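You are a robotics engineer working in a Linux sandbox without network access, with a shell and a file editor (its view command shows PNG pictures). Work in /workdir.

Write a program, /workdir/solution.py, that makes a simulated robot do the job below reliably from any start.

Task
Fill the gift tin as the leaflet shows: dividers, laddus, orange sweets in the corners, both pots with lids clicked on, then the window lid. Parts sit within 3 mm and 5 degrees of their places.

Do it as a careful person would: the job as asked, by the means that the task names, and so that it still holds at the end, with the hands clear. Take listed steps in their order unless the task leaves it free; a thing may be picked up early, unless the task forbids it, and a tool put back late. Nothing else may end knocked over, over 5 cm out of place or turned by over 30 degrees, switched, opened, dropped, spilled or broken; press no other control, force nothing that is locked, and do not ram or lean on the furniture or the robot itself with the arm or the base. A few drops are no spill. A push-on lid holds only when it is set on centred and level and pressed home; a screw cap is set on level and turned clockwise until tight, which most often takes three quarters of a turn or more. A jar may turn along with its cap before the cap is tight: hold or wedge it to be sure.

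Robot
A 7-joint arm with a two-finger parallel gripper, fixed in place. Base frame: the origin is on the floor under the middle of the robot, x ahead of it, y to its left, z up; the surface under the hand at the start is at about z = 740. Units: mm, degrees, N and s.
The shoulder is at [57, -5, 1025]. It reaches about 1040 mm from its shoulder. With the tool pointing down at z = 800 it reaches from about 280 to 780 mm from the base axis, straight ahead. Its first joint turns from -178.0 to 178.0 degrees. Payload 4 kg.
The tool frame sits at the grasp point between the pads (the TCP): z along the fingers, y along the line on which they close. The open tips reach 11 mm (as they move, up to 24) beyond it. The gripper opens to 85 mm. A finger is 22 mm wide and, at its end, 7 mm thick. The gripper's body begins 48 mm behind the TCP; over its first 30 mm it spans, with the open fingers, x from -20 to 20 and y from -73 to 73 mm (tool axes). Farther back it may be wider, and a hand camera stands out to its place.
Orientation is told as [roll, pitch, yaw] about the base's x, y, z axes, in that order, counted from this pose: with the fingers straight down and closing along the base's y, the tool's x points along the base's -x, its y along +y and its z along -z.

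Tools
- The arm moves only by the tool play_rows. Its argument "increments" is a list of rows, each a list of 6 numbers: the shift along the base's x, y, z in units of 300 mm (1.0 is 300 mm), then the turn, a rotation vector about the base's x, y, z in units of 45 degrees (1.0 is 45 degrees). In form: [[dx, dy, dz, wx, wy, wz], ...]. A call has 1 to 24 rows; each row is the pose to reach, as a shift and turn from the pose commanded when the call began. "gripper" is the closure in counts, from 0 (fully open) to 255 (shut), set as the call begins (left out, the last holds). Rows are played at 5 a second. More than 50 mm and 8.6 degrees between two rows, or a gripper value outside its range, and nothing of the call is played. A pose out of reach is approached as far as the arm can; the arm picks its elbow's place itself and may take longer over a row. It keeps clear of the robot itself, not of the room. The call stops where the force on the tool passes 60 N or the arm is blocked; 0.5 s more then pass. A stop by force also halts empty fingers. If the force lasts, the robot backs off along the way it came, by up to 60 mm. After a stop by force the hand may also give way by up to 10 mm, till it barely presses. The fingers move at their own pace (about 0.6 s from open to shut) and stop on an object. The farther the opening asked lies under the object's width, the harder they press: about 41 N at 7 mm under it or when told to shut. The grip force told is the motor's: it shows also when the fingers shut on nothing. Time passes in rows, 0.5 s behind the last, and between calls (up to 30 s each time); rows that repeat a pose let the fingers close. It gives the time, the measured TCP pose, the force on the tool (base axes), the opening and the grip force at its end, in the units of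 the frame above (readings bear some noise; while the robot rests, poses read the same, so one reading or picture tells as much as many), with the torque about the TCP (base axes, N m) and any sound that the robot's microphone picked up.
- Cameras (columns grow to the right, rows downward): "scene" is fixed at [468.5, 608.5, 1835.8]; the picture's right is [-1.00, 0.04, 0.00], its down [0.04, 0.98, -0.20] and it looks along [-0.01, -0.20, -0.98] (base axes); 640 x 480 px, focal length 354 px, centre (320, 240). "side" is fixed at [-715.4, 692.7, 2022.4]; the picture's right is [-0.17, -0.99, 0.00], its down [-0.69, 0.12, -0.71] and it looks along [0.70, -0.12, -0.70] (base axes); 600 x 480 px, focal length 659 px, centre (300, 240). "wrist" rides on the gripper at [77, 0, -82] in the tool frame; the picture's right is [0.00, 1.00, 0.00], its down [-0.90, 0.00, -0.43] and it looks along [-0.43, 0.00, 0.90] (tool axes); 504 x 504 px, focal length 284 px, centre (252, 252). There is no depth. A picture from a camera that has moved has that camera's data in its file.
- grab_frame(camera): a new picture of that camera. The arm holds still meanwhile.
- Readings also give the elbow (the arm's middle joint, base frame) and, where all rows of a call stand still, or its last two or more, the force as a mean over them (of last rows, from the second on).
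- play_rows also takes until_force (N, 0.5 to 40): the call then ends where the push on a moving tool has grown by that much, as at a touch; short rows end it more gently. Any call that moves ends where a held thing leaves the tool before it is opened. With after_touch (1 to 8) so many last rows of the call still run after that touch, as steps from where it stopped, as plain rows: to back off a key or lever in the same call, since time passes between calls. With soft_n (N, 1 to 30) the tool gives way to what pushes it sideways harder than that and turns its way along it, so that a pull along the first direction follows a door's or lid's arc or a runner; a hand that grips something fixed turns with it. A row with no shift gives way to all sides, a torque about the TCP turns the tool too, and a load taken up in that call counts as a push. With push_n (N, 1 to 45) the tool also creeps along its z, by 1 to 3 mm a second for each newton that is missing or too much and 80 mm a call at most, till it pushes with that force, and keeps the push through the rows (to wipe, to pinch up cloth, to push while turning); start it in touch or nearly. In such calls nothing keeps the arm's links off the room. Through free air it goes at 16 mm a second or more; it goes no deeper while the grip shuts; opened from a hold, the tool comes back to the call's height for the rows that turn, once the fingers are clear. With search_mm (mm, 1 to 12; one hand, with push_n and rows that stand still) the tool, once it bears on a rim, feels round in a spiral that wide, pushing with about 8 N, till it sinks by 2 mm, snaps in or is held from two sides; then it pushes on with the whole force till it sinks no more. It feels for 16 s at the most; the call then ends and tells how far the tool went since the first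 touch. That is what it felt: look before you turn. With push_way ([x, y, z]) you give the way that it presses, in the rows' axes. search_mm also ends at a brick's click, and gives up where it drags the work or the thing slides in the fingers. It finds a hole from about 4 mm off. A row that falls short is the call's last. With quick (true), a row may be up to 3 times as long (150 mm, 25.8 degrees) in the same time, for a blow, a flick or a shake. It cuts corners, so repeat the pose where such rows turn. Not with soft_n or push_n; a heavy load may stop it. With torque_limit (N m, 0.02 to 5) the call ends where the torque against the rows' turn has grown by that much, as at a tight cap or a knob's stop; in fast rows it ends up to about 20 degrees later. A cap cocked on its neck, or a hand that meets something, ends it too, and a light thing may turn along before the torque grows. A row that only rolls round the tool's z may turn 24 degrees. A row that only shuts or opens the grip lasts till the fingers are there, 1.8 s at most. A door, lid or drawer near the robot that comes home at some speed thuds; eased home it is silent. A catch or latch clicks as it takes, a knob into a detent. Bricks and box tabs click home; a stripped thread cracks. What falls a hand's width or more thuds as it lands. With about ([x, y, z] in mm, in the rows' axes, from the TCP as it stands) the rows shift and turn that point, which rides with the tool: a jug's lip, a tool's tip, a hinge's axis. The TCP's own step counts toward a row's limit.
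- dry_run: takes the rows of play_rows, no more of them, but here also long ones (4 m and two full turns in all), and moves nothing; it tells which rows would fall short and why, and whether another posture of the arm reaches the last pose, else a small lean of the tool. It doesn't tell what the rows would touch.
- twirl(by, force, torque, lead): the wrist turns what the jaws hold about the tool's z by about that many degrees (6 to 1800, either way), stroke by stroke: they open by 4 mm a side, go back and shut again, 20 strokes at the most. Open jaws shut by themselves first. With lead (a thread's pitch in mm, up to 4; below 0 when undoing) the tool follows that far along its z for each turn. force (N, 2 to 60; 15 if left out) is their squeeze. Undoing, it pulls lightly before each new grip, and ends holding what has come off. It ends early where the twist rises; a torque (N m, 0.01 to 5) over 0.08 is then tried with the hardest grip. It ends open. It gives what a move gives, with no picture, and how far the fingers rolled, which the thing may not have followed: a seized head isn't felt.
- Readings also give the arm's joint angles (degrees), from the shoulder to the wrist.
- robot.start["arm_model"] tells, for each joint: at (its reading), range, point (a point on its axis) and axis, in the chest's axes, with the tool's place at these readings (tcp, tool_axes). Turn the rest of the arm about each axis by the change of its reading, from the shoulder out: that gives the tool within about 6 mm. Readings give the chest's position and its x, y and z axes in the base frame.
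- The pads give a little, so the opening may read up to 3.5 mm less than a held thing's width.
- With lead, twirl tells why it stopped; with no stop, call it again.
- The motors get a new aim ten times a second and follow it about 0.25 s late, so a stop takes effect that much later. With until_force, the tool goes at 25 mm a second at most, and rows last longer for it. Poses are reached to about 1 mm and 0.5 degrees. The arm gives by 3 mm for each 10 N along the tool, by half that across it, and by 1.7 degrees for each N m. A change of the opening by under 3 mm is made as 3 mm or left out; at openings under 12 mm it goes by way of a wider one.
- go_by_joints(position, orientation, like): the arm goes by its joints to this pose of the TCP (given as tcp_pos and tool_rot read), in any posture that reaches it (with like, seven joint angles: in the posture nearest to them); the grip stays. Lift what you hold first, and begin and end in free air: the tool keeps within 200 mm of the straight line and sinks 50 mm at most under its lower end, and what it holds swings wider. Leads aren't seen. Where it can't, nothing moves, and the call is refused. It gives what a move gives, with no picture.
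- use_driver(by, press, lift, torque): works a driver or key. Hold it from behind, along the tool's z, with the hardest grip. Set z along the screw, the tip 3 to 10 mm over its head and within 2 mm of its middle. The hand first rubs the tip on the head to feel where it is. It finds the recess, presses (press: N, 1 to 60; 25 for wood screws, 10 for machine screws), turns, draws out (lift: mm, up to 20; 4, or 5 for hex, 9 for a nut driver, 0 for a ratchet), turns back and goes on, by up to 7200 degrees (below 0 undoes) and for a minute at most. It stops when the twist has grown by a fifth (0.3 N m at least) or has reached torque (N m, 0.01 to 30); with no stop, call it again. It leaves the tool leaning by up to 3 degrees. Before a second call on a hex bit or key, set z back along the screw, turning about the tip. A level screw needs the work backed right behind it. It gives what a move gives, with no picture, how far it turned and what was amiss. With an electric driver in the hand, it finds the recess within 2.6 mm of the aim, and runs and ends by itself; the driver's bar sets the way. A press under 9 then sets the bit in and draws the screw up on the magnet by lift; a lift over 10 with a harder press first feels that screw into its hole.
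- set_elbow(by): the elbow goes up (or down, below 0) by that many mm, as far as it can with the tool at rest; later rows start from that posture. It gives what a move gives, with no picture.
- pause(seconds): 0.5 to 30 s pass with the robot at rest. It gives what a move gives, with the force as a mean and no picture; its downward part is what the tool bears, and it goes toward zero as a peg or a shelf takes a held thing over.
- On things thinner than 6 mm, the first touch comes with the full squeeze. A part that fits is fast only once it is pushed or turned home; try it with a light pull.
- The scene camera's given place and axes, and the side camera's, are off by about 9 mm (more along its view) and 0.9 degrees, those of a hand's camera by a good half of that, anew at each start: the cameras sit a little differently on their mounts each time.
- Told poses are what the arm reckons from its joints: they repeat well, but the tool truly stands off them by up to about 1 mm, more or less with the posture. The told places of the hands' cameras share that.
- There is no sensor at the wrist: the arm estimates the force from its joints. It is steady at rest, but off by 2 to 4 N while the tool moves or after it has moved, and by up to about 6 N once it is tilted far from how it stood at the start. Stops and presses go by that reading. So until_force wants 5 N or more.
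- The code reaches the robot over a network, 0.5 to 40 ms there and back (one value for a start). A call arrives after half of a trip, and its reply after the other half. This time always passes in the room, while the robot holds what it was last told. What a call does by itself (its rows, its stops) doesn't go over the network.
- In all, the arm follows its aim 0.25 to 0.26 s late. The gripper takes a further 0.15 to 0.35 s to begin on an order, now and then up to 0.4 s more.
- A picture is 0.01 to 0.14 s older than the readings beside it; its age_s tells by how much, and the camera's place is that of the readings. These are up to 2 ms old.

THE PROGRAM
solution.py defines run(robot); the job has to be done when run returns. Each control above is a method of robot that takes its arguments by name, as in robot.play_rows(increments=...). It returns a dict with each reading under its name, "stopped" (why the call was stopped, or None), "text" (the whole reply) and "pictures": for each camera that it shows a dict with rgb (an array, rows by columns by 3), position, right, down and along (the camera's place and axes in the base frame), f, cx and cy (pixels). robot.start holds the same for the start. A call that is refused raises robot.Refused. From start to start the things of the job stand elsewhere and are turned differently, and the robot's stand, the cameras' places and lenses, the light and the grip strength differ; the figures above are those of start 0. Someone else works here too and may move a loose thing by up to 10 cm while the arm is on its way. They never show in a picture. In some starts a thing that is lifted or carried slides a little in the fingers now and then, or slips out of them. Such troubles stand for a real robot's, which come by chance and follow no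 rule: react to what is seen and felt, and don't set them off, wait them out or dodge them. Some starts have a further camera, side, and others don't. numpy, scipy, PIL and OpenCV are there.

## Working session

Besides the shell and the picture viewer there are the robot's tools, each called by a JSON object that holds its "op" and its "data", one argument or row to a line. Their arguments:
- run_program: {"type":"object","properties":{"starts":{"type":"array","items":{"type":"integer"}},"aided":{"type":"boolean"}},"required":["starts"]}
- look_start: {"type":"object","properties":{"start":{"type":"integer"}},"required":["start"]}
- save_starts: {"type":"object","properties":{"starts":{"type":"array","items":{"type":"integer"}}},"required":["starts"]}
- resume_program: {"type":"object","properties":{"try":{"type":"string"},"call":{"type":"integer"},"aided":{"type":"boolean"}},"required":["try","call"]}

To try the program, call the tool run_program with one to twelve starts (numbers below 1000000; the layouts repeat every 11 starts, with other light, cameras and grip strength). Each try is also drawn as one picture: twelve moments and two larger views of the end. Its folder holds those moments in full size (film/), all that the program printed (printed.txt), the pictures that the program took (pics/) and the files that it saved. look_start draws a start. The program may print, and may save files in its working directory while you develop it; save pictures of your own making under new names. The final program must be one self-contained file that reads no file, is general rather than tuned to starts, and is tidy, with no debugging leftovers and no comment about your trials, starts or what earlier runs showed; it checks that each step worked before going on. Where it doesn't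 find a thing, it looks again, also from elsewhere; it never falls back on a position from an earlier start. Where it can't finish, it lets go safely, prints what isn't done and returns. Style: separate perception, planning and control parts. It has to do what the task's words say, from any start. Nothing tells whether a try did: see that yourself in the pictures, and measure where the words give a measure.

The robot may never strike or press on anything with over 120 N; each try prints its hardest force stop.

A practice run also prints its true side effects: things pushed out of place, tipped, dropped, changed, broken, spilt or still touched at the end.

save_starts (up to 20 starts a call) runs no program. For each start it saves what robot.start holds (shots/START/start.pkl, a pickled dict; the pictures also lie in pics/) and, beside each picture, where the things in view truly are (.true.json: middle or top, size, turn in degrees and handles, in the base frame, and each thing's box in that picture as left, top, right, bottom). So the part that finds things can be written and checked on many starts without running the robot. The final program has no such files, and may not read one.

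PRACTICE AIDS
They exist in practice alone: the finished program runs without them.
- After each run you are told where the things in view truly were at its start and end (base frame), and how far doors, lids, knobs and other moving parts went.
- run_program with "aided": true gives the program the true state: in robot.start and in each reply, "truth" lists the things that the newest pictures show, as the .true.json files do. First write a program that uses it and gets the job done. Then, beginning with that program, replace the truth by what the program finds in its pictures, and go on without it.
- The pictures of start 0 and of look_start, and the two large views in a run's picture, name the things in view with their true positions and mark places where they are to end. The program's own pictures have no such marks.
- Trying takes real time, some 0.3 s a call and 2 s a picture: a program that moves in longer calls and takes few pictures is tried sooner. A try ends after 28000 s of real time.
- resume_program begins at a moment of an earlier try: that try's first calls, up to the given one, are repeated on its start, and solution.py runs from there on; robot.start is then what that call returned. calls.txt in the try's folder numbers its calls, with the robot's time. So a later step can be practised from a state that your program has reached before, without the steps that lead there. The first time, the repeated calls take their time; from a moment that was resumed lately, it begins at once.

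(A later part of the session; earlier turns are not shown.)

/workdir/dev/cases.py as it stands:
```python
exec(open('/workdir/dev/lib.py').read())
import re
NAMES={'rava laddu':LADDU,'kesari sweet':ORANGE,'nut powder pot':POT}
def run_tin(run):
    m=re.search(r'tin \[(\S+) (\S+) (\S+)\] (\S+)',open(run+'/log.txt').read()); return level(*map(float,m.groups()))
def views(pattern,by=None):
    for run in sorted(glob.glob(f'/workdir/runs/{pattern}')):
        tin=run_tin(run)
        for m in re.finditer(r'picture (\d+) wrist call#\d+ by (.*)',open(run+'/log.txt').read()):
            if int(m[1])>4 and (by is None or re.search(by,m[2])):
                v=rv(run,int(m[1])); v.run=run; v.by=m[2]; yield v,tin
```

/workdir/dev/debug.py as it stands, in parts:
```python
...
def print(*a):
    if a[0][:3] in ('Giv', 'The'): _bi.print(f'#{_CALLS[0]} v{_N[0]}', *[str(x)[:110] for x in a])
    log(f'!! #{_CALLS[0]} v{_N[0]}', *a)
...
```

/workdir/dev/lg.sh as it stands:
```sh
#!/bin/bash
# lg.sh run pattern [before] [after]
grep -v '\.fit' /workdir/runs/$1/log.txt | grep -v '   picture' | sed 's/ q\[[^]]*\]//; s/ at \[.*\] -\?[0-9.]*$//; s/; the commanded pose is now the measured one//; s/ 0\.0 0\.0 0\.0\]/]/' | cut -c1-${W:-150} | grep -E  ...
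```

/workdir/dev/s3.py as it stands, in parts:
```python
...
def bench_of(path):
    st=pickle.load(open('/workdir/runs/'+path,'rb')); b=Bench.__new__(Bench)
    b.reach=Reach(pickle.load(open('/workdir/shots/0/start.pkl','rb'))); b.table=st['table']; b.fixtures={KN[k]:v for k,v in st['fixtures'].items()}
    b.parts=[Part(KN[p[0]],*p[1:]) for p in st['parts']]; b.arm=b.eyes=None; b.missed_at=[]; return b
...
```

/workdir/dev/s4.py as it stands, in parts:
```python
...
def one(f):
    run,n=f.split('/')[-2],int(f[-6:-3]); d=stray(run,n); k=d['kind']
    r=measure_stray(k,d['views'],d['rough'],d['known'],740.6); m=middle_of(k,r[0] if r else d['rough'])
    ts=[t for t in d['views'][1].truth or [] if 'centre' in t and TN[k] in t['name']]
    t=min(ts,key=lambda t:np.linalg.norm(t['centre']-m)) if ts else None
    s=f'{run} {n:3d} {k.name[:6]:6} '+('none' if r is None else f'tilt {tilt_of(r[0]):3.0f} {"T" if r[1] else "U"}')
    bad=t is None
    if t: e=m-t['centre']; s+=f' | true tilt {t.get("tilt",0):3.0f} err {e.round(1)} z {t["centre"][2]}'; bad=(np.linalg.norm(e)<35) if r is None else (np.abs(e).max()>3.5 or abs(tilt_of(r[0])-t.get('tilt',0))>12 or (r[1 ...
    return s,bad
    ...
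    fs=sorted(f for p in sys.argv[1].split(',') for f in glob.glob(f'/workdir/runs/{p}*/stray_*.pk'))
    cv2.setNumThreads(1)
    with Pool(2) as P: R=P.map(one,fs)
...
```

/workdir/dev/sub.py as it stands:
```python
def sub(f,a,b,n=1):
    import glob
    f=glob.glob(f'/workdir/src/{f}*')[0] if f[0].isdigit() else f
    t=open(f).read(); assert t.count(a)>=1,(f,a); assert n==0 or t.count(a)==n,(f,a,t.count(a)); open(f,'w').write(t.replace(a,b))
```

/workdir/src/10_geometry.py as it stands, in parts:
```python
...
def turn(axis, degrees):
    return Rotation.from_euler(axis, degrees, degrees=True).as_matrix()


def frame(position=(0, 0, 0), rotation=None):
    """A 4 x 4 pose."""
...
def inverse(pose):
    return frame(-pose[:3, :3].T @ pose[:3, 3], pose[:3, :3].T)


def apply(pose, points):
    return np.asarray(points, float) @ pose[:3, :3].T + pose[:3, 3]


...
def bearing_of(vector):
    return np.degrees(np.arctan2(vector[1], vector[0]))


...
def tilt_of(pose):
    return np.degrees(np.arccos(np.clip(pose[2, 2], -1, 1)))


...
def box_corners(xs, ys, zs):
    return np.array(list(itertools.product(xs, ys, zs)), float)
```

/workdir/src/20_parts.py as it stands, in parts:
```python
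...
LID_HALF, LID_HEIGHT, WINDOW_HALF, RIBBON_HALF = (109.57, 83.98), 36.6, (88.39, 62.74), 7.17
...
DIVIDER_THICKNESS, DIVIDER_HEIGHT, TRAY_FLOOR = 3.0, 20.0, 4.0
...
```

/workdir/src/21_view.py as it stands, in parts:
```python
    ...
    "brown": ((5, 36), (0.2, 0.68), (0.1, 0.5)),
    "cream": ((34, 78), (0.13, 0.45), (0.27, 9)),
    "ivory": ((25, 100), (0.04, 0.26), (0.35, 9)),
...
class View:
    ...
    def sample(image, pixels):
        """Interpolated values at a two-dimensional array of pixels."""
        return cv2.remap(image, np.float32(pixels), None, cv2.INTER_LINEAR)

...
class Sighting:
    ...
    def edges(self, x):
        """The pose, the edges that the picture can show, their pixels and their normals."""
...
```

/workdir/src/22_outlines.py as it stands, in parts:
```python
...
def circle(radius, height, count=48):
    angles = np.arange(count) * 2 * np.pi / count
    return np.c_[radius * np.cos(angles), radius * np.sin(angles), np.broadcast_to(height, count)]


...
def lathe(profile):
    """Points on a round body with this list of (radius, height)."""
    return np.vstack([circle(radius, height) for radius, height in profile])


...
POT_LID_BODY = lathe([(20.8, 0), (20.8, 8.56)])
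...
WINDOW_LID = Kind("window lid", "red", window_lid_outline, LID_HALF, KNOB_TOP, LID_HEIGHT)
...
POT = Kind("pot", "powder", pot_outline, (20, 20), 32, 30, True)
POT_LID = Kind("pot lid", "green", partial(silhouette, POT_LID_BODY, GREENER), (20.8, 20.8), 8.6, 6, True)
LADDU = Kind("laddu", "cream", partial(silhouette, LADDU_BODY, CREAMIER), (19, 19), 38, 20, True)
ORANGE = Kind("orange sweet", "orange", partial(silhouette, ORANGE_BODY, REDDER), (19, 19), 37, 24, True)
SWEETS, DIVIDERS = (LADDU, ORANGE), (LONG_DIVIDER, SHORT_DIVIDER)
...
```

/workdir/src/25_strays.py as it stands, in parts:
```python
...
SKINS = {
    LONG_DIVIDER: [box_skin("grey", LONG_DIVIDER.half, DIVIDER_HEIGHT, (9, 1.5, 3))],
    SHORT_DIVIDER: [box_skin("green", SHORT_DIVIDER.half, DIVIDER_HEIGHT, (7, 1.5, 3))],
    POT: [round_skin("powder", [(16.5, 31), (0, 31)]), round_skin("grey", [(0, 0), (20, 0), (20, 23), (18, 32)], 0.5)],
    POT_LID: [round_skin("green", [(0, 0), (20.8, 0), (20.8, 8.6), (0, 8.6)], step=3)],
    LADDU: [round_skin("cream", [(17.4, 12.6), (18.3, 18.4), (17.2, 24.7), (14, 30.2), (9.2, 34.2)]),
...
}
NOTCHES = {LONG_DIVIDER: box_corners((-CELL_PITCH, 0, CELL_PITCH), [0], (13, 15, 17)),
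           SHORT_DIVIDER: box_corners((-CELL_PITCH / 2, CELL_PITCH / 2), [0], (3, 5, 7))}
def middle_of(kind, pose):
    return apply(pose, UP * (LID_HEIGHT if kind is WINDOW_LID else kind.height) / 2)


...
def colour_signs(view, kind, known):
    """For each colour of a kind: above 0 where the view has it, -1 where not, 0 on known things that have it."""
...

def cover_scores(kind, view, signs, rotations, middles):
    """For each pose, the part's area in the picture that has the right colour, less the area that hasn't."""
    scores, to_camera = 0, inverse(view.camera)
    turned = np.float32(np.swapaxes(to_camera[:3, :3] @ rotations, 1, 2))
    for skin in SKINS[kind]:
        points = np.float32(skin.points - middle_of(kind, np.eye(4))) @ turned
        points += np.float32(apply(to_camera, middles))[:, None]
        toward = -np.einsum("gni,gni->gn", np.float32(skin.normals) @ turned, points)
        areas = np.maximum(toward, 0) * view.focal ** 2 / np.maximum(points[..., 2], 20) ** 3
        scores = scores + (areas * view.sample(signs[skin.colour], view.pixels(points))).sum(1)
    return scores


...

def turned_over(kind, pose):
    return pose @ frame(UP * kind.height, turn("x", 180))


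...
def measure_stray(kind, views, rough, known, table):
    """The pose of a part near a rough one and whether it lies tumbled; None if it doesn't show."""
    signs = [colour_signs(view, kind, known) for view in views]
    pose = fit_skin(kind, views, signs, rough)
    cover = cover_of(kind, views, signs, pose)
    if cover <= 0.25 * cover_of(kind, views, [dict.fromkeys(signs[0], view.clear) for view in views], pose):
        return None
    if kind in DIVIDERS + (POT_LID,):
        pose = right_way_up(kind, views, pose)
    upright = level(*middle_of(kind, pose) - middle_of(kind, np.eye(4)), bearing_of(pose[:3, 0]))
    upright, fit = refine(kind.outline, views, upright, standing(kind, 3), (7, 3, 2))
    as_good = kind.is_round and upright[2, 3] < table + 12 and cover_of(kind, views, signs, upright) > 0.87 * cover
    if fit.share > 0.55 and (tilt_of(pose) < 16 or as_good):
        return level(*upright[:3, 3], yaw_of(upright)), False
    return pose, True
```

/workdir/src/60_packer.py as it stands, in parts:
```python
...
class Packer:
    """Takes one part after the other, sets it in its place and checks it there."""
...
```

```bash
cd /workdir; cp -r src /tmp/src_before_edges; cat > /tmp/e.py <<'E'
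exec(open('/workdir/dev/sub.py').read())
t=open('/workdir/src/25_strays.py').read()
a=t.index('def cover_scores'); b=t.index('def turned_over')
new='''def edge_field(view):
    """The picture's edges as pairs (cos, sin) of twice their direction, of length 1 where they are sharp."""
    smooth = cv2.GaussianBlur(np.sqrt(view.rgb), (0, 0), 0.8)
    x, y = (cv2.Sobel(smooth, -1, *order, scale=1 / 8) for order in ((1, 0), (0, 1)))
    weight = view.clear / ((x * x + y * y).sum(2) + EDGE_STEP ** 2)
    return np.dstack([(x * x - y * y).sum(2) * weight, 2 * (x * y).sum(2) * weight])


def in_camera(kind, view, points, rotations, middles):
    """A part's points as a camera has them, for each of many poses."""
    to_camera = inverse(view.camera)
    turned = np.float32(np.swapaxes(to_camera[:3, :3] @ rotations, 1, 2))
    return np.float32(points - middle_of(kind, np.eye(4))) @ turned + np.float32(apply(to_camera, middles))[:, None], turned


def cover_scores(kind, view, signs, rotations, middles):
    """For each pose, the part's area in sight that has the right colour, less the area that hasn't."""
    scores = 0
    for skin in SKINS[kind]:
        points, turned = in_camera(kind, view, skin.points, rotations, middles)
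        toward = -np.einsum("gni,gni->gn", np.float32(skin.normals) @ turned, points)
        areas = np.maximum(toward, 0) / np.maximum(np.sqrt(np.einsum("gni,gni->gn", points, points)), 1)
        scores = scores + (areas * view.sample(signs[skin.colour], view.pixels(points))).sum(1)
    return scores / sum(np.linalg.norm(skin.normals, axis=1).sum() / 4 for skin in SKINS[kind])


def outline_scores(kind, view, field, rotations, middles):
    """For each pose, the share of the part's outline that runs along edges of the picture."""
    pixels = np.float32(view.pixels(in_camera(kind, view, BODIES[kind], rotations, middles)[0]))
    ways, steps = (20, 2) if kind.is_round else (10, 14)
    outermost = np.argmax(np.float32(circle(1, 0, ways)[:, :2]) @ np.swapaxes(pixels, 1, 2), axis=2)
    corners = np.take_along_axis(pixels, outermost[..., None], axis=1)
    sides = np.roll(corners, -1, axis=1) - corners
    along = corners[:, :, None] + sides[:, :, None] * np.float32((np.arange(steps) + 0.5) / steps)[:, None]
    found = view.sample(field, along.reshape(len(pixels), -1, 2)).reshape(along.shape).mean(2)
    x, y = sides[..., 0], sides[..., 1]
    lengths = np.hypot(x, y) + 1e-3
    return (((y * y - x * x) * found[..., 0] - 2 * x * y * found[..., 1]) / lengths).sum(1) / lengths.sum(1)


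def score_of(scores, kind, views, pictures, pose):
    """One of the two scores above for a single pose, as a mean over the views."""
    return np.mean([scores(kind, view, own, pose[None, :3, :3], middle_of(kind, pose)[None])
                    for view, own in zip(views, pictures)])


def fit_skin(kind, views, signs, fields, rough, count=2500, keep=50):
    """The pose near a rough one in which a part of this kind best covers its colours and edges."""
    chance = np.random.default_rng(0)
    shifts = np.array([14.0, 7.0, 12.0] if kind in DIVIDERS else [8.0, 8.0, 12.0])
    spins = np.array([90.0] * 3 if kind.is_round else [90.0, 6.0, 4.0] if kind in DIVIDERS else [5.0, 5.0, 3.0])
    axes = turn("z", bearing_of(rough[:3, 0]))
    rotations, middles = rough[None, :3, :3], middle_of(kind, rough)[None]
    for narrowing in 0.68 ** np.arange(11):
        parents = np.arange(count) % len(middles)
        spread = narrowing * chance.normal(size=(2, count, 3)) * (np.arange(count) >= len(middles))[:, None]
        rotations = Rotation.from_rotvec(spread[0] * spins @ axes.T, degrees=True).as_matrix() @ rotations[parents]
        middles = middles[parents] + spread[1] * shifts @ axes.T
        scores, blur = 0, partial(cv2.GaussianBlur, ksize=(0, 0), sigmaX=0.7 + 3 * narrowing)
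        for view, own, field in zip(views, signs, fields):
            lenient = {colour: blur(sign + 0.4 * narrowing * np.abs(sign)) for colour, sign in own.items()}
            scores = (scores + cover_scores(kind, view, lenient, rotations, middles)
                      + EDGE_WEIGHT * outline_scores(kind, view, blur(field), rotations, middles))
        best = np.argsort(-scores)[:keep]
        rotations, middles = rotations[best], middles[best]
    return frame(middles[0], rotations[0]) @ frame(-middle_of(kind, np.eye(4)))


'''
t=t[:a]+new+t[b:]
a=t.index('    signs = [colour_signs(view, kind, known) for view in views]'); b=t.index('    if kind in DIVIDERS + (POT_LID,):')
t=t[:a]+'''    signs, fields = [colour_signs(view, kind, known) for view in views], [edge_field(view) for view in views]
    pose = fit_skin(kind, views, signs, fields, rough)
    cover_of = partial(score_of, cover_scores, kind, views)
    cover = cover_of(signs, pose)
    DBG.append((cover / cover_of([dict.fromkeys(signs[0], view.clear) for view in views], pose), score_of(outline_scores, kind, views, fields, pose), pose))
    if (cover <= 0.25 * cover_of([dict.fromkeys(signs[0], view.clear) for view in views], pose)
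            or score_of(outline_scores, kind, views, fields, pose) < 0.3):
        return None
'''+t[b:]
t=t.replace('cover_of(kind, views, signs, upright)','cover_of(signs, upright)')
t=t.replace('NOTCHES = {','''BODIES = {
    **{kind: box_corners(*np.outer(kind.half, (-1, 1)), (0, DIVIDER_HEIGHT)) for kind in DIVIDERS},
    POT: lathe([(20, 0), (20, 23), (18.3, 32)])[::2],
    POT_LID: POT_LID_BODY[::2],
    LADDU: lathe([(14, 0), (18.8, 12.6), (18.3, 18.4), (17.2, 24.7), (14, 30.2), (9.2, 34.2), (4, 37)])[::2],
    ORANGE: lathe([(14, 0), (18.8, 12.6), (18, 28.1), (13, 33)])[::2],
    WINDOW_LID: box_corners(*np.outer(LID_HALF, (-1, 1)), (0, LID_HEIGHT)),
}
EDGE_STEP, EDGE_WEIGHT = 0.25, 1.0
DBG = []
NOTCHES = {''')
open('/workdir/src/25_strays.py','w').write(t)
sub('21','"cream": ((34, 78), (0.13, 0.45), (0.27, 9))','"cream": ((34, 78), (0.2, 0.45), (0.27, 9))')
sub('/workdir/dev/s4.py','''{"T" if r[1] else "U"}')''','''{"T" if r[1] else "U"}')+f' c{DBG[-1][0]:.2f} e{DBG[-1][1]:.2f}\'''')
sub('/workdir/dev/s4.py',"    cv2.setNumThreads(1)","    skip=set(open('/workdir/dev/s4skip.txt').read().split()); fs=[f for f in fs if f.split('/')[-2]+':'+str(int(f[-6:-3])) not in skip]\n    cv2.setNumThreads(1)")
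open('/workdir/dev/s4skip.txt','w').write(' '.join([f'020_start33:{n}' for n in (31,35,39,43,47,51,55,59,63,67,71,78)]+[f'020_start34:{n}' for n in range(88,126,5)]+[f'020_start35:{n}' for n in range(121,205,5)]+[f'018_start24:{n}' for n in (23,27,35,39)]+['017_start22:14','017_start22:18']))
E
python /tmp/e.py;  time OMP_NUM_THREADS=1 python dev/s4.py 017,018,019,020 all
```

```text
017_start22   2 short  tilt  81 T c0.93 e0.83 | true tilt  90 err [-0.1 -0.3 -0.2] z 760.0 
017_start22   6 short  tilt   0 U c0.63 e0.83 | true tilt   0 err [0.5 0.3 0.1] z 762.0 
017_start22  10 short  tilt   0 U c0.65 e0.84 | true tilt   0 err [ 0.1  0.8 -0.3] z 762.0 
018_start24   2 orange tilt  84 T c0.78 e0.78 | true tilt  76 err [ 1.3 -0.1  2.1] z 769.0 
018_start24   6 orange tilt   0 U c0.89 e0.84 | true tilt   0 err [ 0.6 -0.1 -0.1] z 759.0 
018_start24  10 orange tilt   0 U c0.91 e0.81 | true tilt   0 err [-0.2 -0.4 -0.2] z 759.0 
018_start24  14 orange tilt  82 T c0.83 e0.79 | true tilt  76 err [-0.7  0.1  1.9] z 759.0 
018_start24  18 orange tilt   0 U c0.90 e0.84 | true tilt   0 err [ 0.5  0.1 -0.5] z 759.0 
018_start24  31 orange tilt   0 U c0.90 e0.84 | true tilt   0 err [-0.2  0.3  0.8] z 758.0 
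019_start22   2 short  tilt  81 T c0.94 e0.84 | true tilt  90 err [-0.1 -0.3 -0.5] z 760.0 
019_start22  12 short  tilt  85 T c0.93 e0.82 | true tilt  90 err [-0.1 -0.4  0.2] z 760.0 
019_start22  15 short  tilt  85 T c0.89 e0.83 | true tilt  90 err [-0.2  0.2  0.1] z 774.0 
020_start33  16 long d tilt  88 T c0.98 e0.93 | true tilt  90 err [0.1 0.6 1.9] z 741.0 
020_start33  19 long d tilt  89 T c0.91 e0.93 | true tilt  90 err [-0.2  0.2  2.2] z 774.0 
020_start33  26 long d tilt  87 T c0.90 e0.95 | true tilt  90 err [0.4 0.6 1.9] z 774.0 
020_start33  75 laddu  none c-0.27 e0.33 | true tilt   0 err [86.5 60.5 -2.1] z 762.0 
020_start33  82 long d tilt  94 T c0.87 e0.87 | true tilt  90 err [0.1 1.  1.7] z 774.0 
020_start34  40 laddu  tilt   0 U c0.93 e0.88 | true tilt   0 err [-0.5  0.4  2. ] z 762.0 
020_start34  45 laddu  tilt   0 U c0.94 e0.83 | true tilt   0 err [-0.3  0.5  1.6] z 762.0 
020_start34  56 laddu  tilt  28 T c0.87 e0.78 | true tilt  27 err [-0.1 -0.6  1. ] z 763.0 
020_start34  60 laddu  tilt   0 U c0.86 e0.90 | true tilt   0 err [0.2 0.4 0.8] z 759.0 
020_start34  65 laddu  tilt   0 U c0.87 e0.89 | true tilt   0 err [-0.  -0.1  0.8] z 759.0 
020_start34  73 laddu  none c0.13 e0.85 | true tilt   0 err [-16.2  21.2  13.4] z 762.0   <<<
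020_start34  83 laddu  tilt   0 U c0.93 e0.85 | true tilt   0 err [-0.2  0.6  1.6] z 762.0 
020_start34 128 laddu  tilt   0 U c0.94 e0.87 | true tilt   0 err [-0.1  0.3  1.5] z 762.0 
020_start35  19 long d tilt   9 T c0.43 e0.81 | true tilt   7 err [-0.   3.3 -1.7] z 772.0 
020_start35  22 long d tilt  80 T c0.77 e0.48 | true tilt   7 err [  2.2 192.6 -22.2] z 772.0   <<<
020_start35  26 orange tilt   0 U c0.81 e0.81 | true tilt   0 err [0.  1.6 0.4] z 762.0 
020_start35  29 long d tilt  95 T c0.80 e0.53 | true tilt   7 err [115.9 272.7 -23.9] z 772.0   <<<
020_start35  33 long d tilt  94 T c0.78 e0.52 | true tilt   7 err [112.3 274.1 -25.1] z 772.0   <<<
020_start35  37 long d tilt  87 T c0.78 e0.52 | true tilt   7 err [108.9 273.7 -24.7] z 772.0   <<<
020_start35  41 long d tilt  87 T c0.79 e0.52 | true tilt   7 err [108.7 274.5 -26. ] z 772.0   <<<
020_start35  45 long d tilt   7 T c0.46 e0.85 | true tilt   7 err [ 0.5 -1.9  0.1] z 772.0 
020_start35  52 long d tilt   6 T c0.44 e0.85 | true tilt   7 err [0.3 3.3 0.2] z 772.0 
020_start35  55 long d tilt   6 T c0.44 e0.86 | true tilt   7 err [0.6 0.5 0.8] z 772.0 
020_start35  60 long d tilt  93 T c0.93 e0.88 | true tilt  94 err [ 1.6  1.2 -0.4] z 767.0 
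020_start35  63 long d tilt  91 T c0.98 e0.84 | true tilt  90 err [ 0.2  1.9 -0.4] z 774.0 
020_start35  73 short  tilt   0 U c0.52 e0.83 | true tilt   0 err [ 0.4  1.2 -1.1] z 770.0 
020_start35  81 short  tilt   1 T c0.36 e0.84 | true tilt   2 err [1.  1.8 0. ] z 781.0   <<<
020_start35  88 short  tilt   0 U c0.78 e0.83 | true tilt   0 err [ 0.8  1.5 -0. ] z 750.0 
020_start35 111 laddu  tilt   0 U c0.99 e0.83 | true tilt   0 err [0.2 1.9 1.5] z 762.0 
020_start35 116 laddu  tilt   0 U c0.99 e0.85 | true tilt   0 err [0.3 2.1 1.7] z 762.0 
020_start35 206 laddu  tilt   0 U c0.97 e0.86 | true tilt   0 err [0.3 1.9 1.6] z 762.0 
020_start35 209 laddu  none c-0.69 e0.81 | true tilt   0 err [42.2 64.   9.7] z 762.0 
44 cases 7 flagged
real	0m56.380s
user	1m37.286s
sys	0m5.195s
```

```bash
cd /workdir; sed -i 's/^EDGE_STEP, EDGE_WEIGHT = .*/EDGE_STEP, EDGE_WEIGHT = 0.25, 0.5/; s/fields, pose) < 0.3)/fields, pose) < 0.64)/' src/25_strays.py; OMP_NUM_THREADS=1 python dev/s4.py 017,018,019,020 all | grep -v ' U c'
```

```text
017_start22   2 short  tilt  81 T c0.93 e0.82 | true tilt  90 err [-0.2 -0.3 -0.6] z 760.0 
018_start24   2 orange tilt  84 T c0.79 e0.76 | true tilt  76 err [1.3 0.  1.9] z 769.0 
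018_start24  14 orange tilt  82 T c0.85 e0.77 | true tilt  76 err [-0.5  0.3  1.9] z 759.0 
019_start22   2 short  tilt  86 T c0.93 e0.83 | true tilt  90 err [-0.3 -0.3 -0.8] z 760.0 
019_start22  12 short  tilt  84 T c0.93 e0.82 | true tilt  90 err [ 0.3 -0.2  0.2] z 760.0 
019_start22  15 short  tilt  84 T c0.90 e0.80 | true tilt  90 err [-0.1  0.1  0.2] z 774.0 
020_start33  16 long d tilt  85 T c0.99 e0.93 | true tilt  90 err [0.1 0.7 2.1] z 741.0 
020_start33  19 long d tilt  89 T c0.94 e0.88 | true tilt  90 err [0.4 0.3 1.2] z 774.0 
020_start33  26 long d tilt  90 T c0.93 e0.88 | true tilt  90 err [0.8 0.7 0.9] z 774.0 
020_start33  75 laddu  none c-0.25 e0.32 | true tilt   0 err [86.5 60.5 -2.1] z 762.0 
020_start33  82 long d tilt  95 T c0.88 e0.85 | true tilt  90 err [-0.1  0.9  1.3] z 774.0 
020_start34  56 laddu  tilt  28 T c0.88 e0.77 | true tilt  27 err [-0.1 -0.4  1. ] z 763.0 
020_start34  73 laddu  none c0.14 e0.84 | true tilt   0 err [-16.2  21.2  13.4] z 762.0   <<<
020_start35  19 long d none c0.23 e0.66 | true tilt   7 err [0.8 4.  3.3] z 772.0   <<<
020_start35  22 long d none c0.77 e0.48 | true tilt   7 err [  9.1 176.7 -21.9] z 772.0 
020_start35  29 long d none c0.80 e0.50 | true tilt   7 err [115.  278.  -21.9] z 772.0 
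020_start35  33 long d none c0.78 e0.51 | true tilt   7 err [119.2 282.  -21.9] z 772.0 
020_start35  37 long d none c0.78 e0.49 | true tilt   7 err [114.2 280.2 -21.9] z 772.0 
020_start35  41 long d none c0.79 e0.51 | true tilt   7 err [114.4 283.4 -21.9] z 772.0 
020_start35  45 long d tilt   7 T c0.45 e0.86 | true tilt   7 err [ 0.4 -1.9  0.1] z 772.0 
020_start35  52 long d tilt   4 T c0.38 e0.77 | true tilt   7 err [0.3 0.9 2.5] z 772.0 
020_start35  60 long d tilt  92 T c0.95 e0.85 | true tilt  94 err [ 0.6  1.7 -0.4] z 767.0 
020_start35  63 long d tilt  92 T c0.98 e0.84 | true tilt  90 err [ 0.1  1.8 -0.4] z 774.0 
020_start35  81 short  tilt   1 T c0.36 e0.83 | true tilt   2 err [0.9 1.8 0.3] z 781.0   <<<
020_start35 209 laddu  none c-0.35 e0.33 | true tilt   0 err [42.2 64.   9.7] z 762.0 
44 cases 3 flagged
```

```bash
cd /workdir; cat > /tmp/e.py <<'E'
exec(open('/workdir/dev/sub.py').read())
sub('25','EDGE_STEP, EDGE_WEIGHT = 0.25, 0.5','EDGE_STEP = 0.25')
sub('25','EDGE_WEIGHT * outline_scores','outline_scores')
sub('25','''def fit_skin(kind, views, signs, fields, rough, count=2500, keep=50):
    """The pose near a rough one in which a part of this kind best covers its colours and edges."""
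    chance = np.random.default_rng(0)
''','''def fit_skin(kind, views, signs, fields, rough, chance, count=1800, keep=40):
    """A pose near a rough one in which a part of this kind covers its colours and edges well."""
''')
t=open('/workdir/src/25_strays.py').read()
a=t.index('    pose = fit_skin(kind, views, signs, fields, rough)'); b=t.index('    if kind in DIVIDERS + (POT_LID,):')
t=t[:a]+'''    cover_of = partial(score_of, cover_scores, kind, views)
    outline_of = partial(score_of, outline_scores, kind, views, fields)
    pose = max((fit_skin(kind, views, signs, fields, rough, np.random.default_rng(seed)) for seed in range(3)),
               key=lambda guess: cover_of(signs, guess) + outline_of(guess))
    cover, in_sight = cover_of(signs, pose), cover_of([dict.fromkeys(signs[0], view.clear) for view in views], pose)
    DBG.append((cover / in_sight, outline_of(pose), pose))
    if cover <= 0.2 * in_sight or outline_of(pose) < 0.62:
        return None
'''+t[b:]
open('/workdir/src/25_strays.py','w').write(t)
E
python /tmp/e.py;  time OMP_NUM_THREADS=1 python dev/s4.py 017,018,019,020 all | grep -v ' U c'
```

```text
017_start22   2 short  tilt  86 T c0.93 e0.83 | true tilt  90 err [-0.2 -0.4 -0.3] z 760.0 
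018_start24   2 orange tilt  84 T c0.79 e0.77 | true tilt  76 err [1.3 0.  2. ] z 769.0 
018_start24  14 orange tilt  81 T c0.83 e0.80 | true tilt  76 err [-0.6 -0.   2.3] z 759.0 
019_start22   2 short  tilt  84 T c0.93 e0.84 | true tilt  90 err [-0.1 -0.3 -0.5] z 760.0 
019_start22  12 short  tilt  84 T c0.93 e0.82 | true tilt  90 err [ 0.1 -0.3  0.3] z 760.0 
019_start22  15 short  tilt  84 T c0.89 e0.83 | true tilt  90 err [-0.1  0.3  0.1] z 774.0 
020_start33  16 long d tilt  88 T c0.98 e0.93 | true tilt  90 err [0.1 0.6 1.9] z 741.0 
020_start33  19 long d tilt  87 T c0.91 e0.93 | true tilt  90 err [-0.4  0.3  2.1] z 774.0 
020_start33  26 long d tilt  87 T c0.90 e0.95 | true tilt  90 err [0.4 0.6 2. ] z 774.0 
020_start33  75 laddu  none c-0.25 e0.33 | true tilt   0 err [86.5 60.5 -2.1] z 762.0 
020_start33  82 long d tilt  95 T c0.88 e0.87 | true tilt  90 err [0.2 1.3 1.7] z 774.0 
020_start34  56 laddu  tilt  27 T c0.88 e0.79 | true tilt  27 err [-0.1 -0.6  1.2] z 763.0 
020_start34  73 laddu  none c0.13 e0.86 | true tilt   0 err [-16.2  21.2  13.4] z 762.0   <<<
020_start35  19 long d none c0.08 e0.76 | true tilt   7 err [0.8 4.  3.3] z 772.0   <<<
020_start35  22 long d none c0.77 e0.48 | true tilt   7 err [  9.1 176.7 -21.9] z 772.0 
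020_start35  29 long d none c0.80 e0.53 | true tilt   7 err [115.  278.  -21.9] z 772.0 
020_start35  33 long d none c0.78 e0.52 | true tilt   7 err [119.2 282.  -21.9] z 772.0 
020_start35  37 long d none c0.78 e0.52 | true tilt   7 err [114.2 280.2 -21.9] z 772.0 
020_start35  41 long d none c0.79 e0.52 | true tilt   7 err [114.4 283.4 -21.9] z 772.0 
020_start35  45 long d tilt   7 T c0.44 e0.86 | true tilt   7 err [ 0.5 -1.2  0.3] z 772.0 
020_start35  52 long d tilt   7 T c0.45 e0.85 | true tilt   7 err [ 0.3  3.7 -0.1] z 772.0   <<<
020_start35  55 long d tilt   6 T c0.44 e0.86 | true tilt   7 err [0.6 0.7 0.2] z 772.0 
020_start35  60 long d tilt  92 T c0.93 e0.88 | true tilt  94 err [ 1.7  1.2 -0.3] z 767.0 
020_start35  63 long d tilt  91 T c0.98 e0.84 | true tilt  90 err [ 0.3  2.  -0.1] z 774.0 
020_start35  81 short  tilt   1 T c0.36 e0.85 | true tilt   2 err [0.9 1.7 0.1] z 781.0   <<<
020_start35 209 laddu  none c-0.69 e0.81 | true tilt   0 err [42.2 64.   9.7] z 762.0 
44 cases 4 flagged
real	1m52.155s
user	3m23.051s
sys	0m3.521s
```

```bash
cd /workdir; dev/lg.sh 020_start35 '!! #(49[0-9]|50[0-9])' 12 3 | tail -40; echo; dev/lg.sh 020_start34 '!! #416' 8 3; grep -n 'v71 ' runs/020_start34/log.txt | head -12
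```

```text
   #494 n=17 z=796.9 e[0.4 -0.1 -0.3 0.0 0.0 -0.3] F[1 0 1] gap 2.6/0 g25 
   #495 n=17 z=793.8 e[0.4 -0.1 -0.1 0.0 0.1 -0.3] F[0 0 1] gap 2.6/0 g25 
   #496 n=7 until=6.0 z=788.1 e[0.5 -0.5 4.2 0.0 0.0 0.2] F[0 -1 3] gap 2.6/0 g25 stopped in row 7: touch
  seat True [0.5 -0.5 0.2 0.0 0.0 0.2]
   #497 n=3 z=788.1 e[-0.8 0.1 0.0 0.0 0.0 0.2] F[0 -2 1] gap 11.9/12 g0 
   #498 n=4 z=826.3 e[0.2 0.4 0.0 0.0 0.0 0.1] F[2 -2 1] gap 11.9/12 g0 
   #499 n=5 z=833.5 e[-0.2 -0.5 0.1 0.0 -0.3 0.0] F[1 0 3] gap 85.1/85 g0 
   fit rim v93 x[0.0 0.0 0.0] 133/151 c0.00
   TRUTH placed short divider [636.0, -148.0, 760.0] d[-0.1 -1.0 0.3] yaw 0.0 tilt 0
   fit short divider v93 x[0.6 0.0 -0.1 0.0 0.6 0.0] 67/84 c1.00
  sits True short divider 1 [-0.6 0.0 -0.1 0.0 -0.6 0.0]
===== pot 0 t=935
!! #501 v93 Pot: it can't be taken as it stands.
===== pot 0 t=935
  rescue pot 0
!! #501 v93 Pot: there is no room to take it.
===== pot 0 t=935
   #502 n=14 z=844.9 e[0.4 0.8 -0.5 -0.1 0.3 0.2] F[-1 0 1] gap 85.1/85 g0 
   fit pot v94 x[-0.2 0.6 0.0] 87/96 c1.00

   fit laddu v70 x[-0.6 0.3 0.0] 37/48 c0.98
   fit laddu v70 x[-0.6 0.4 0.0] 47/48 c0.98
  sits True laddu 2 [-0.4 -0.6 0.0]
===== laddu 3 t=733
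   #414 n=21 z=854.4 e[-0.2 0.4 -0.2 -0.2 0.1 -0.1] F[1 1 0] gap 84.7/85 g0 
   fit laddu v71 x[0.0 0.0 0.0] 0/48 c0.00
   fit laddu v71 x[-0.3 1.8 0.0] 5/48 c0.00
  forget laddu [652.3 94.8 751.1]
!! #416 v71 Laddu: it isn't where it was seen.
===== laddu 3 t=739
  search laddu [652 95 751]
   #417 n=17 z=956.6 e[0.3 -0.3 0.0 0.1 -0.1 -0.2] F[1 0 0] gap 84.7/85 g0 
1039:   fit laddu v71 x[0.0 0.0 0.0 0.0 0.0 0.0] 0/48 c0.00 at [652.3 94.8 751.1] 96.4
1040:   fit laddu v71 x[-0.3 1.8 0.0 0.0 0.0 0.0] 5/48 c0.00 at [650.5 94.3 751.1] 96.4
1041:   .fit laddu v71 x[-1.2 1.4 0.2 0.0 0.0 0.0] 48/48 c1.00 at [628.6 117.2 744.5] -0.0
1042:   .fit laddu v71 x[-1.2 1.5 0.6 0.0 0.0 0.0] 48/48 c1.00 at [628.6 117.3 744.9] -0.0
1043:   .fit laddu v71 x[0.0 0.0 0.0 0.0 0.0 0.0] 48/48 c1.00 at [628.6 117.1 744.3] -0.0
1044:   .fit laddu v71 x[0.0 0.0 0.0 0.0 0.0 0.0] 48/48 c1.00 at [628.6 117.2 744.3] 0.0
1045:   .fit laddu v71 x[2.0 2.3 3.1 0.0 0.0 0.0] 5/48 c0.90 at [601.8 202.1 747.4] -0.0
1046:   .fit laddu v71 x[-0.4 3.6 -6.1 0.0 0.0 0.0] 16/48 c0.92 at [599.4 203.4 738.2] -0.0
1047:   .fit laddu v71 x[2.2 4.1 -4.5 0.0 0.0 0.0] 8/33 c0.71 at [740.0 50.9 739.8] 0.0
1048:   .fit laddu v71 x[11.9 -2.3 -17.7 0.0 0.0 0.0] 11/33 c0.90 at [749.6 44.5 726.6] -0.0
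1049:   .fit laddu v71 x[-8.4 29.7 40.3 0.0 0.0 0.0] 8/48 c0.28 at [667.9 75.0 784.7] -0.0
1050:   .fit laddu v71 x[2.8 -8.4 -17.5 0.0 0.0 0.0] 14/48 c0.51 at [679.1 37.0 726.8] -0.0
```

```bash
cd /workdir; cat > /tmp/e.py <<'E'
exec(open('/workdir/dev/sub.py').read())
sub('25','''def edge_field(view):
    """The picture's edges as pairs (cos, sin) of twice their direction, of length 1 where they are sharp."""
''','''def edge_field(view, signs):
    """The edges by the right colours, as (cos, sin) of twice their direction; sharp ones have length 1."""
    coloured = cv2.dilate(np.uint8(np.max(list(signs.values()), axis=0) > 0), np.ones((7, 7), np.uint8))
''')
sub('25','weight = view.clear / (','weight = view.clear * coloured / (')
sub('25','''    signs, fields = [colour_signs(view, kind, known) for view in views], [edge_field(view) for view in views]
''','''    signs = [colour_signs(view, kind, known) for view in views]
    fields = [edge_field(view, own) for view, own in zip(views, signs)]
''')
sub('25','for seed in range(3)','for seed in range(2)')
E
python /tmp/e.py;  time OMP_NUM_THREADS=1 python dev/s4.py 017,018,019,020 all | cut -c1-110; grep '  part ' runs/020_start34/log.txt
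```

```text
017_start22   2 short  tilt  81 T c0.93 e0.83 | true tilt  90 err [ 0.  -0.3 -0.4] z 760.0 
017_start22   6 short  tilt   0 U c0.61 e0.80 | true tilt   0 err [0.4 0.3 0.1] z 762.0 
017_start22  10 short  tilt   0 U c0.59 e0.81 | true tilt   0 err [ 0.1  0.8 -0.3] z 762.0 
018_start24   2 orange tilt  84 T c0.78 e0.78 | true tilt  76 err [ 1.5 -0.1  1.9] z 769.0 
018_start24   6 orange tilt   0 U c0.89 e0.84 | true tilt   0 err [ 0.6 -0.1 -0.2] z 759.0 
018_start24  10 orange tilt   0 U c0.90 e0.81 | true tilt   0 err [-0.2 -0.3 -0.2] z 759.0 
018_start24  14 orange tilt  82 T c0.84 e0.79 | true tilt  76 err [-0.7  0.1  2.2] z 759.0 
018_start24  18 orange tilt   0 U c0.89 e0.85 | true tilt   0 err [ 0.5  0.1 -0.6] z 759.0 
018_start24  31 orange tilt   0 U c0.90 e0.84 | true tilt   0 err [-0.2  0.4  0.9] z 758.0 
019_start22   2 short  tilt  81 T c0.94 e0.84 | true tilt  90 err [-0.1 -0.4 -0.4] z 760.0 
019_start22  12 short  tilt  87 T c0.93 e0.82 | true tilt  90 err [ 0.  -0.3  0.2] z 760.0 
019_start22  15 short  tilt  84 T c0.89 e0.80 | true tilt  90 err [-0.1  0.3  0.1] z 774.0 
020_start33  16 long d tilt  88 T c0.98 e0.94 | true tilt  90 err [0.1 0.5 1.9] z 741.0 
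020_start33  19 long d tilt  88 T c0.91 e0.92 | true tilt  90 err [-0.2  0.3  2.1] z 774.0 
020_start33  26 long d tilt  88 T c0.90 e0.94 | true tilt  90 err [0.4 0.6 2. ] z 774.0 
020_start33  75 laddu  none c-0.29 e0.28 | true tilt   0 err [86.5 60.5 -2.1] z 762.0 
020_start33  82 long d tilt  93 T c0.87 e0.85 | true tilt  90 err [0.3 1.3 1.8] z 774.0 
020_start34  40 laddu  tilt   0 U c0.94 e0.88 | true tilt   0 err [-0.5  0.4  2. ] z 762.0 
020_start34  45 laddu  tilt   0 U c0.93 e0.83 | true tilt   0 err [-0.3  0.5  1.6] z 762.0 
020_start34  56 laddu  tilt  29 T c0.88 e0.78 | true tilt  27 err [-0.2 -0.5  1.4] z 763.0 
020_start34  60 laddu  tilt   0 U c0.87 e0.88 | true tilt   0 err [0.2 0.4 0.8] z 759.0 
020_start34  65 laddu  tilt   0 U c0.88 e0.89 | true tilt   0 err [-0.  -0.1  0.8] z 759.0 
020_start34  73 laddu  none c0.13 e0.85 | true tilt   0 err [-16.2  21.2  13.4] z 762.0   <<<
020_start34  83 laddu  tilt   0 U c0.92 e0.86 | true tilt   0 err [-0.2  0.6  1.6] z 762.0 
020_start34 128 laddu  tilt   0 U c0.95 e0.87 | true tilt   0 err [-0.1  0.3  1.5] z 762.0 
020_start35  19 long d none c0.13 e0.68 | true tilt   7 err [0.8 4.  3.3] z 772.0   <<<
020_start35  22 long d none c0.77 e0.43 | true tilt   7 err [  9.1 176.7 -21.9] z 772.0 
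020_start35  26 orange tilt   0 U c0.80 e0.81 | true tilt   0 err [-0.   1.5  0.4] z 762.0 
020_start35  29 long d none c0.80 e0.46 | true tilt   7 err [115.  278.  -21.9] z 772.0 
020_start35  33 long d none c0.79 e0.46 | true tilt   7 err [119.2 282.  -21.9] z 772.0 
020_start35  37 long d none c0.79 e0.44 | true tilt   7 err [114.2 280.2 -21.9] z 772.0 
020_start35  41 long d none c0.79 e0.46 | true tilt   7 err [114.4 283.4 -21.9] z 772.0 
020_start35  45 long d tilt   7 T c0.45 e0.84 | true tilt   7 err [ 0.3 -1.3  0.3] z 772.0 
020_start35  52 long d tilt  11 T c0.33 e0.73 | true tilt   7 err [-0.1  6.6  0.1] z 772.0   <<<
020_start35  55 long d tilt   7 T c0.43 e0.85 | true tilt   7 err [0.4 0.5 1.2] z 772.0 
020_start35  60 long d tilt  95 T c0.96 e0.85 | true tilt  94 err [0.5 1.8 0. ] z 767.0 
020_start35  63 long d tilt  92 T c0.98 e0.84 | true tilt  90 err [ 0.1  1.8 -0.2] z 774.0 
020_start35  73 short  tilt   0 U c0.51 e0.83 | true tilt   0 err [ 0.4  1.2 -1.1] z 770.0 
020_start35  81 short  tilt   2 T c0.36 e0.71 | true tilt   2 err [ 0.6  1.7 -0.2] z 781.0   <<<
020_start35  88 short  tilt   0 U c0.79 e0.83 | true tilt   0 err [ 0.8  1.5 -0. ] z 750.0 
020_start35 111 laddu  tilt   0 U c0.99 e0.84 | true tilt   0 err [0.2 1.9 1.5] z 762.0 
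020_start35 116 laddu  tilt   0 U c0.99 e0.85 | true tilt   0 err [0.3 2.1 1.7] z 762.0 
020_start35 206 laddu  tilt   0 U c0.97 e0.87 | true tilt   0 err [0.4 1.9 1.6] z 762.0 
020_start35 209 laddu  none c-0.70 e0.81 | true tilt   0 err [42.2 64.   9.7] z 762.0 
44 cases 4 flagged
  part short divider [634.2 -428.5 752.3] 5
  part short divider [632.1 -401.6 752.3] 5
  part short divider [629.9 -374.6 752.3] 5
  part long divider [627.7 -347.7 752.3] 5
  part long divider [625.6 -320.8 752.3] 5
  part pot lid [801.9 -275.0 740.3] 96
  part pot lid [689.2 -519.4 740.3] 96
  part pot [771.2 65.7 744.3] 96
  part pot [764.2 132.8 744.3] 96
  part laddu [689.1 191.5 744.3] 96
  part laddu [635.8 50.4 744.3] 96
  part laddu [628.9 117.1 744.3] 96
  part orange sweet [703.3 58.1 744.3] 96
  part orange sweet [696.4 125.1 744.3] 96
  part orange sweet [756.3 199.4 744.3] 96
  part laddu [621.3 183.8 744.3] 96
  part laddu [652.3 94.8 751.1] 96
  part laddu [613.7 250.5 744.3] 96
  part laddu [681.5 258.3 744.3] 96
  part orange sweet [748.8 266.0 744.3] 96
  part window lid [956.9 -121.0 740.3] 9
real	1m17.691s
user	2m20.873s
sys	0m2.502s
```

```bash
cd /workdir; cat > /tmp/e.py <<'E'
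exec(open('/workdir/dev/sub.py').read())
sub('25','''            lenient = {colour: blur(sign + 0.4 * narrowing * np.abs(sign)) for colour, sign in own.items()}
''','''            lenient = {colour: blur(cv2.dilate(sign, growth)) for colour, sign in own.items()}
''')
sub('25','''        for view, own, field in zip(views, signs, fields):
''','''        growth = np.ones((1 + 2 * int(4.5 * narrowing),) * 2, np.uint8)
        for view, own, field in zip(views, signs, fields):
''')
E
python /tmp/e.py;  time OMP_NUM_THREADS=1 python dev/s4.py 017,018,019,020 all | cut -c1-110 | grep -v 'U c.*[0-9] $'
```

```text
017_start22   2 short  tilt  81 T c0.93 e0.83 | true tilt  90 err [ 0.  -0.3 -0.2] z 760.0 
018_start24   2 orange tilt  84 T c0.78 e0.77 | true tilt  76 err [1.3 0.  2.6] z 769.0 
018_start24  14 orange tilt  82 T c0.84 e0.79 | true tilt  76 err [-0.6  0.1  2.3] z 759.0 
019_start22   2 short  tilt  81 T c0.94 e0.84 | true tilt  90 err [-0.  -0.4 -0.4] z 760.0 
019_start22  12 short  tilt  86 T c0.93 e0.82 | true tilt  90 err [ 0.  -0.4  0.2] z 760.0 
019_start22  15 short  tilt  84 T c0.89 e0.81 | true tilt  90 err [-0.1  0.3  0. ] z 774.0 
020_start33  16 long d tilt  85 T c0.98 e0.94 | true tilt  90 err [0.  0.5 1.8] z 741.0 
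020_start33  19 long d tilt  88 T c0.91 e0.92 | true tilt  90 err [-0.1  0.3  2.2] z 774.0 
020_start33  26 long d tilt  88 T c0.89 e0.94 | true tilt  90 err [0.4 0.6 1.8] z 774.0 
020_start33  75 laddu  none c-0.28 e0.28 | true tilt   0 err [86.5 60.5 -2.1] z 762.0 
020_start33  82 long d tilt  94 T c0.87 e0.85 | true tilt  90 err [0.2 1.3 1.8] z 774.0 
020_start34  56 laddu  tilt  27 T c0.87 e0.78 | true tilt  27 err [-0.1 -0.5  1.4] z 763.0 
020_start34  73 laddu  none c0.13 e0.86 | true tilt   0 err [-16.2  21.2  13.4] z 762.0   <<<
020_start35  19 long d tilt  12 T c0.28 e0.72 | true tilt   7 err [-0.8 10.7 -0.5] z 772.0   <<<
020_start35  22 long d none c0.77 e0.44 | true tilt   7 err [  9.1 176.7 -21.9] z 772.0 
020_start35  29 long d none c0.80 e0.45 | true tilt   7 err [115.  278.  -21.9] z 772.0 
020_start35  33 long d none c0.79 e0.46 | true tilt   7 err [119.2 282.  -21.9] z 772.0 
020_start35  37 long d none c0.79 e0.44 | true tilt   7 err [114.2 280.2 -21.9] z 772.0 
020_start35  41 long d none c0.79 e0.46 | true tilt   7 err [114.4 283.4 -21.9] z 772.0 
020_start35  45 long d tilt   7 T c0.44 e0.84 | true tilt   7 err [ 0.3 -1.1  0.6] z 772.0 
020_start35  52 long d tilt  11 T c0.35 e0.70 | true tilt   7 err [-0.2  6.2 -0.7] z 772.0   <<<
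020_start35  55 long d tilt   7 T c0.43 e0.85 | true tilt   7 err [0.5 0.1 1.4] z 772.0 
020_start35  60 long d tilt  93 T c0.95 e0.85 | true tilt  94 err [ 0.6  1.7 -0. ] z 767.0 
020_start35  63 long d tilt  92 T c0.98 e0.84 | true tilt  90 err [ 0.3  2.  -0.4] z 774.0 
020_start35  81 short  tilt   1 T c0.35 e0.71 | true tilt   2 err [ 0.5  1.7 -0. ] z 781.0   <<<
020_start35 209 laddu  none c-0.69 e0.81 | true tilt   0 err [42.2 64.   9.7] z 762.0 
44 cases 4 flagged
real	1m11.202s
user	2m9.365s
sys	0m2.528s
```

```bash
cd /workdir; cat > /tmp/e.py <<'E'
t=open('/workdir/src/25_strays.py').read()
a=t.index('def fit_skin'); b=t.index('def turned_over')
t=t[:a]+'''def fit_skin(kind, views, signs, fields, rough, chance, count=1200, keep=60):
    """A pose near a rough one in which a part of this kind covers its colours and edges well."""
    spread = (8, 8, 12, 90, 90, 0) if kind.is_round else (14, 7, 12, 90, 6, 4) if kind in DIVIDERS else (8, 8, 12, 5, 5, 3)
    axes, best = turn("z", bearing_of(rough[:3, 0])), np.zeros((1, 6))
    for narrowing in np.minimum(0.76 ** np.arange(-1, 15), 1):
        parent, one, other = best[chance.integers(len(best), size=(3, count))]
        guesses = parent + chance.random((count, 1)) * (one - other) + chance.normal(size=(count, 6)) * spread * narrowing
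        guesses = np.vstack([best, guesses])
        rotations = axes @ turn("xyz", guesses[:, 3:])
        middles = middle_of(kind, rough) + guesses[:, :3] @ axes.T
        scores, blur = 0, partial(cv2.GaussianBlur, ksize=(0, 0), sigmaX=0.7 + 3 * narrowing)
        growth = np.ones((1 + 2 * int(4.5 * narrowing),) * 2, np.uint8)
        for view, own, field in zip(views, signs, fields):
            lenient = {colour: blur(cv2.dilate(sign, growth)) for colour, sign in own.items()}
            scores = (scores + cover_scores(kind, view, lenient, rotations, middles)
                      + outline_scores(kind, view, blur(field), rotations, middles))
        order = np.argsort(-scores)
        best = guesses[order[:keep]]
    return frame(middles[order[0]], rotations[order[0]]) @ frame(-middle_of(kind, np.eye(4)))


'''+t[b:]
open('/workdir/src/25_strays.py','w').write(t)
E
python /tmp/e.py;  time OMP_NUM_THREADS=1 python dev/s4.py 017,018,019,020 all | cut -c1-110 | grep -v 'U c.*[0-9] $'
```

```text
017_start22   2 short  tilt  81 T c0.93 e0.83 | true tilt  90 err [ 0.  -0.3 -0. ] z 760.0 
018_start24   2 orange tilt  84 T c0.79 e0.77 | true tilt  76 err [ 1.3 -0.   1.8] z 769.0 
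018_start24  14 orange tilt  82 T c0.84 e0.79 | true tilt  76 err [-0.6  0.1  2.5] z 759.0 
019_start22   2 short  tilt  84 T c0.93 e0.83 | true tilt  90 err [-0.1 -0.3 -0.6] z 760.0 
019_start22  12 short  tilt  86 T c0.93 e0.82 | true tilt  90 err [-0.5 -0.6  0.3] z 760.0 
019_start22  15 short  tilt  84 T c0.89 e0.80 | true tilt  90 err [-0.2  0.1  0.2] z 774.0 
020_start33  16 long d tilt  90 T c0.98 e0.93 | true tilt  90 err [0.  0.5 2.1] z 741.0 
020_start33  19 long d tilt  90 T c0.90 e0.93 | true tilt  90 err [0.3 0.3 2. ] z 774.0 
020_start33  26 long d tilt  87 T c0.90 e0.93 | true tilt  90 err [0.2 0.7 2.1] z 774.0 
020_start33  75 laddu  none c-0.19 e0.65 | true tilt   0 err [86.5 60.5 -2.1] z 762.0 
020_start33  82 long d tilt  85 T c0.86 e0.87 | true tilt  90 err [0.1 1.3 1.8] z 774.0 
020_start34  56 laddu  tilt  31 T c0.87 e0.77 | true tilt  27 err [ 0.2 -0.4  0.7] z 763.0 
020_start34  73 laddu  none c0.13 e0.85 | true tilt   0 err [-16.2  21.2  13.4] z 762.0   <<<
020_start35  19 long d tilt   7 T c0.43 e0.84 | true tilt   7 err [ 0.5 -1.1  0.4] z 772.0 
020_start35  22 long d none c0.77 e0.44 | true tilt   7 err [  9.1 176.7 -21.9] z 772.0 
020_start35  29 long d none c0.80 e0.46 | true tilt   7 err [115.  278.  -21.9] z 772.0 
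020_start35  33 long d none c0.78 e0.45 | true tilt   7 err [119.2 282.  -21.9] z 772.0 
020_start35  37 long d none c0.79 e0.44 | true tilt   7 err [114.2 280.2 -21.9] z 772.0 
020_start35  41 long d none c0.79 e0.46 | true tilt   7 err [114.4 283.4 -21.9] z 772.0 
020_start35  45 long d tilt   7 T c0.43 e0.84 | true tilt   7 err [ 0.5 -1.4  0.5] z 772.0 
020_start35  52 long d tilt   6 T c0.42 e0.83 | true tilt   7 err [0.4 2.9 0.7] z 772.0 
020_start35  55 long d tilt   6 T c0.43 e0.84 | true tilt   7 err [0.5 0.7 1.6] z 772.0 
020_start35  60 long d tilt  92 T c0.95 e0.85 | true tilt  94 err [ 0.2  1.8 -0.3] z 767.0 
020_start35  63 long d tilt  92 T c0.98 e0.84 | true tilt  90 err [ 0.   1.8 -0.3] z 774.0 
020_start35  81 short  tilt   1 T c0.36 e0.71 | true tilt   2 err [0.7 1.8 0.4] z 781.0   <<<
020_start35 209 laddu  none c-0.68 e0.79 | true tilt   0 err [42.2 64.   9.7] z 762.0 
44 cases 2 flagged
real	1m12.443s
user	2m12.907s
sys	0m1.551s
```

```bash
cd /workdir; grep -n 'DBG' src/*; cat > /tmp/a.py <<'E'
exec(open('/workdir/dev/s3.py').read())
print(sorted(int(f.split('_')[-1][:-3]) for f in glob.glob('/workdir/runs/020_start35/state_*'))[:24])
b=bench_of('020_start35/state_501.pk'); p=Packer(b)
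for q in b.parts: print(q.kind.name,q.pose[:3,3],round(tilt_of(q.pose)),q.place,q.tumbled,q.put_off)
E
python /tmp/a.py; grep '  part ' runs/020_start35/log.txt
```

```text
src/25_strays.py:64:DBG = []
src/25_strays.py:191:    DBG.append((cover / in_sight, outline_of(pose), pose))
[49, 59, 84, 110, 127, 144, 161, 250, 283, 313, 339, 364, 374, 411, 421, 455, 465, 501, 518, 535, 565, 597, 615, 625]
long divider [ 661.65 -198.82  750.87] 0 1 False 0
pot [688.74  68.34 744.08] 0 None False 0
pot [674.49   2.76 744.08] 0 None False 0
laddu [636.06 148.33 744.08] 0 None False 0
laddu [541.58  30.88 744.08] 0 None False 0
laddu [575.85 161.19 744.08] 0 None False 0
laddu [555.36  97.38 744.08] 0 None False 0
orange sweet [613.49  12.1  744.08] 0 None False 0
orange sweet [702.5  133.69 744.08] 0 None False 0
orange sweet [621.77  83.08 744.08] 0 None False 0
pot lid [ 784.43 -426.36  740.08] 0 None False 0
pot lid [ 906.3  -261.16  740.08] 0 None False 0
pot [1131.52 -530.38  768.54] 0 None True 1
orange sweet [716.78 199.42 744.08] 0 None False 0
laddu [650.69 213.72 744.08] 0 None False 0
laddu [590.3  220.95 753.65] 0 None False 0
window lid [925.04 -86.71 740.08] 0 None False 0
orange sweet [633.72  32.28 744.08] 0 None False 0
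long divider [ 610.38 -197.47  749.76] 0 0 False 0
short divider [ 636.73 -248.56  749.69] 0 2 False 0
short divider [ 636.1  -198.1   750.26] 1 0 False 0
short divider [ 635.54 -147.05  749.6 ] 1 1 False 0
  part short divider [574.2 -495.6 752.1] -1
  part short divider [574.6 -468.6 752.1] -1
  part short divider [575.1 -441.7 752.1] -1
  part long divider [575.6 -414.7 752.1] -1
  part long divider [576.1 -387.7 752.1] -1
  part pot [694.4 64.0 744.1] 167
  part pot [680.9 -1.1 744.1] 167
  part laddu [641.7 143.6 744.1] 167
  part laddu [537.2 31.9 744.1] 167
  part laddu [575.0 157.9 744.1] 167
  part laddu [561.1 92.0 744.1] 167
  part orange sweet [613.5 12.1 744.1] 167
  part orange sweet [708.3 129.7 744.1] 167
  part orange sweet [627.9 78.4 744.1] 167
  part pot lid [784.4 -426.4 740.1] 167
  part pot lid [906.3 -261.2 740.1] 167
  part pot [1131.5 -530.4 768.5] 167
  part orange sweet [721.9 195.3 744.1] 167
  part laddu [655.6 209.4 744.1] 167
  part laddu [588.8 223.5 744.1] 167
  part window lid [925.0 -86.7 740.1] 35
```

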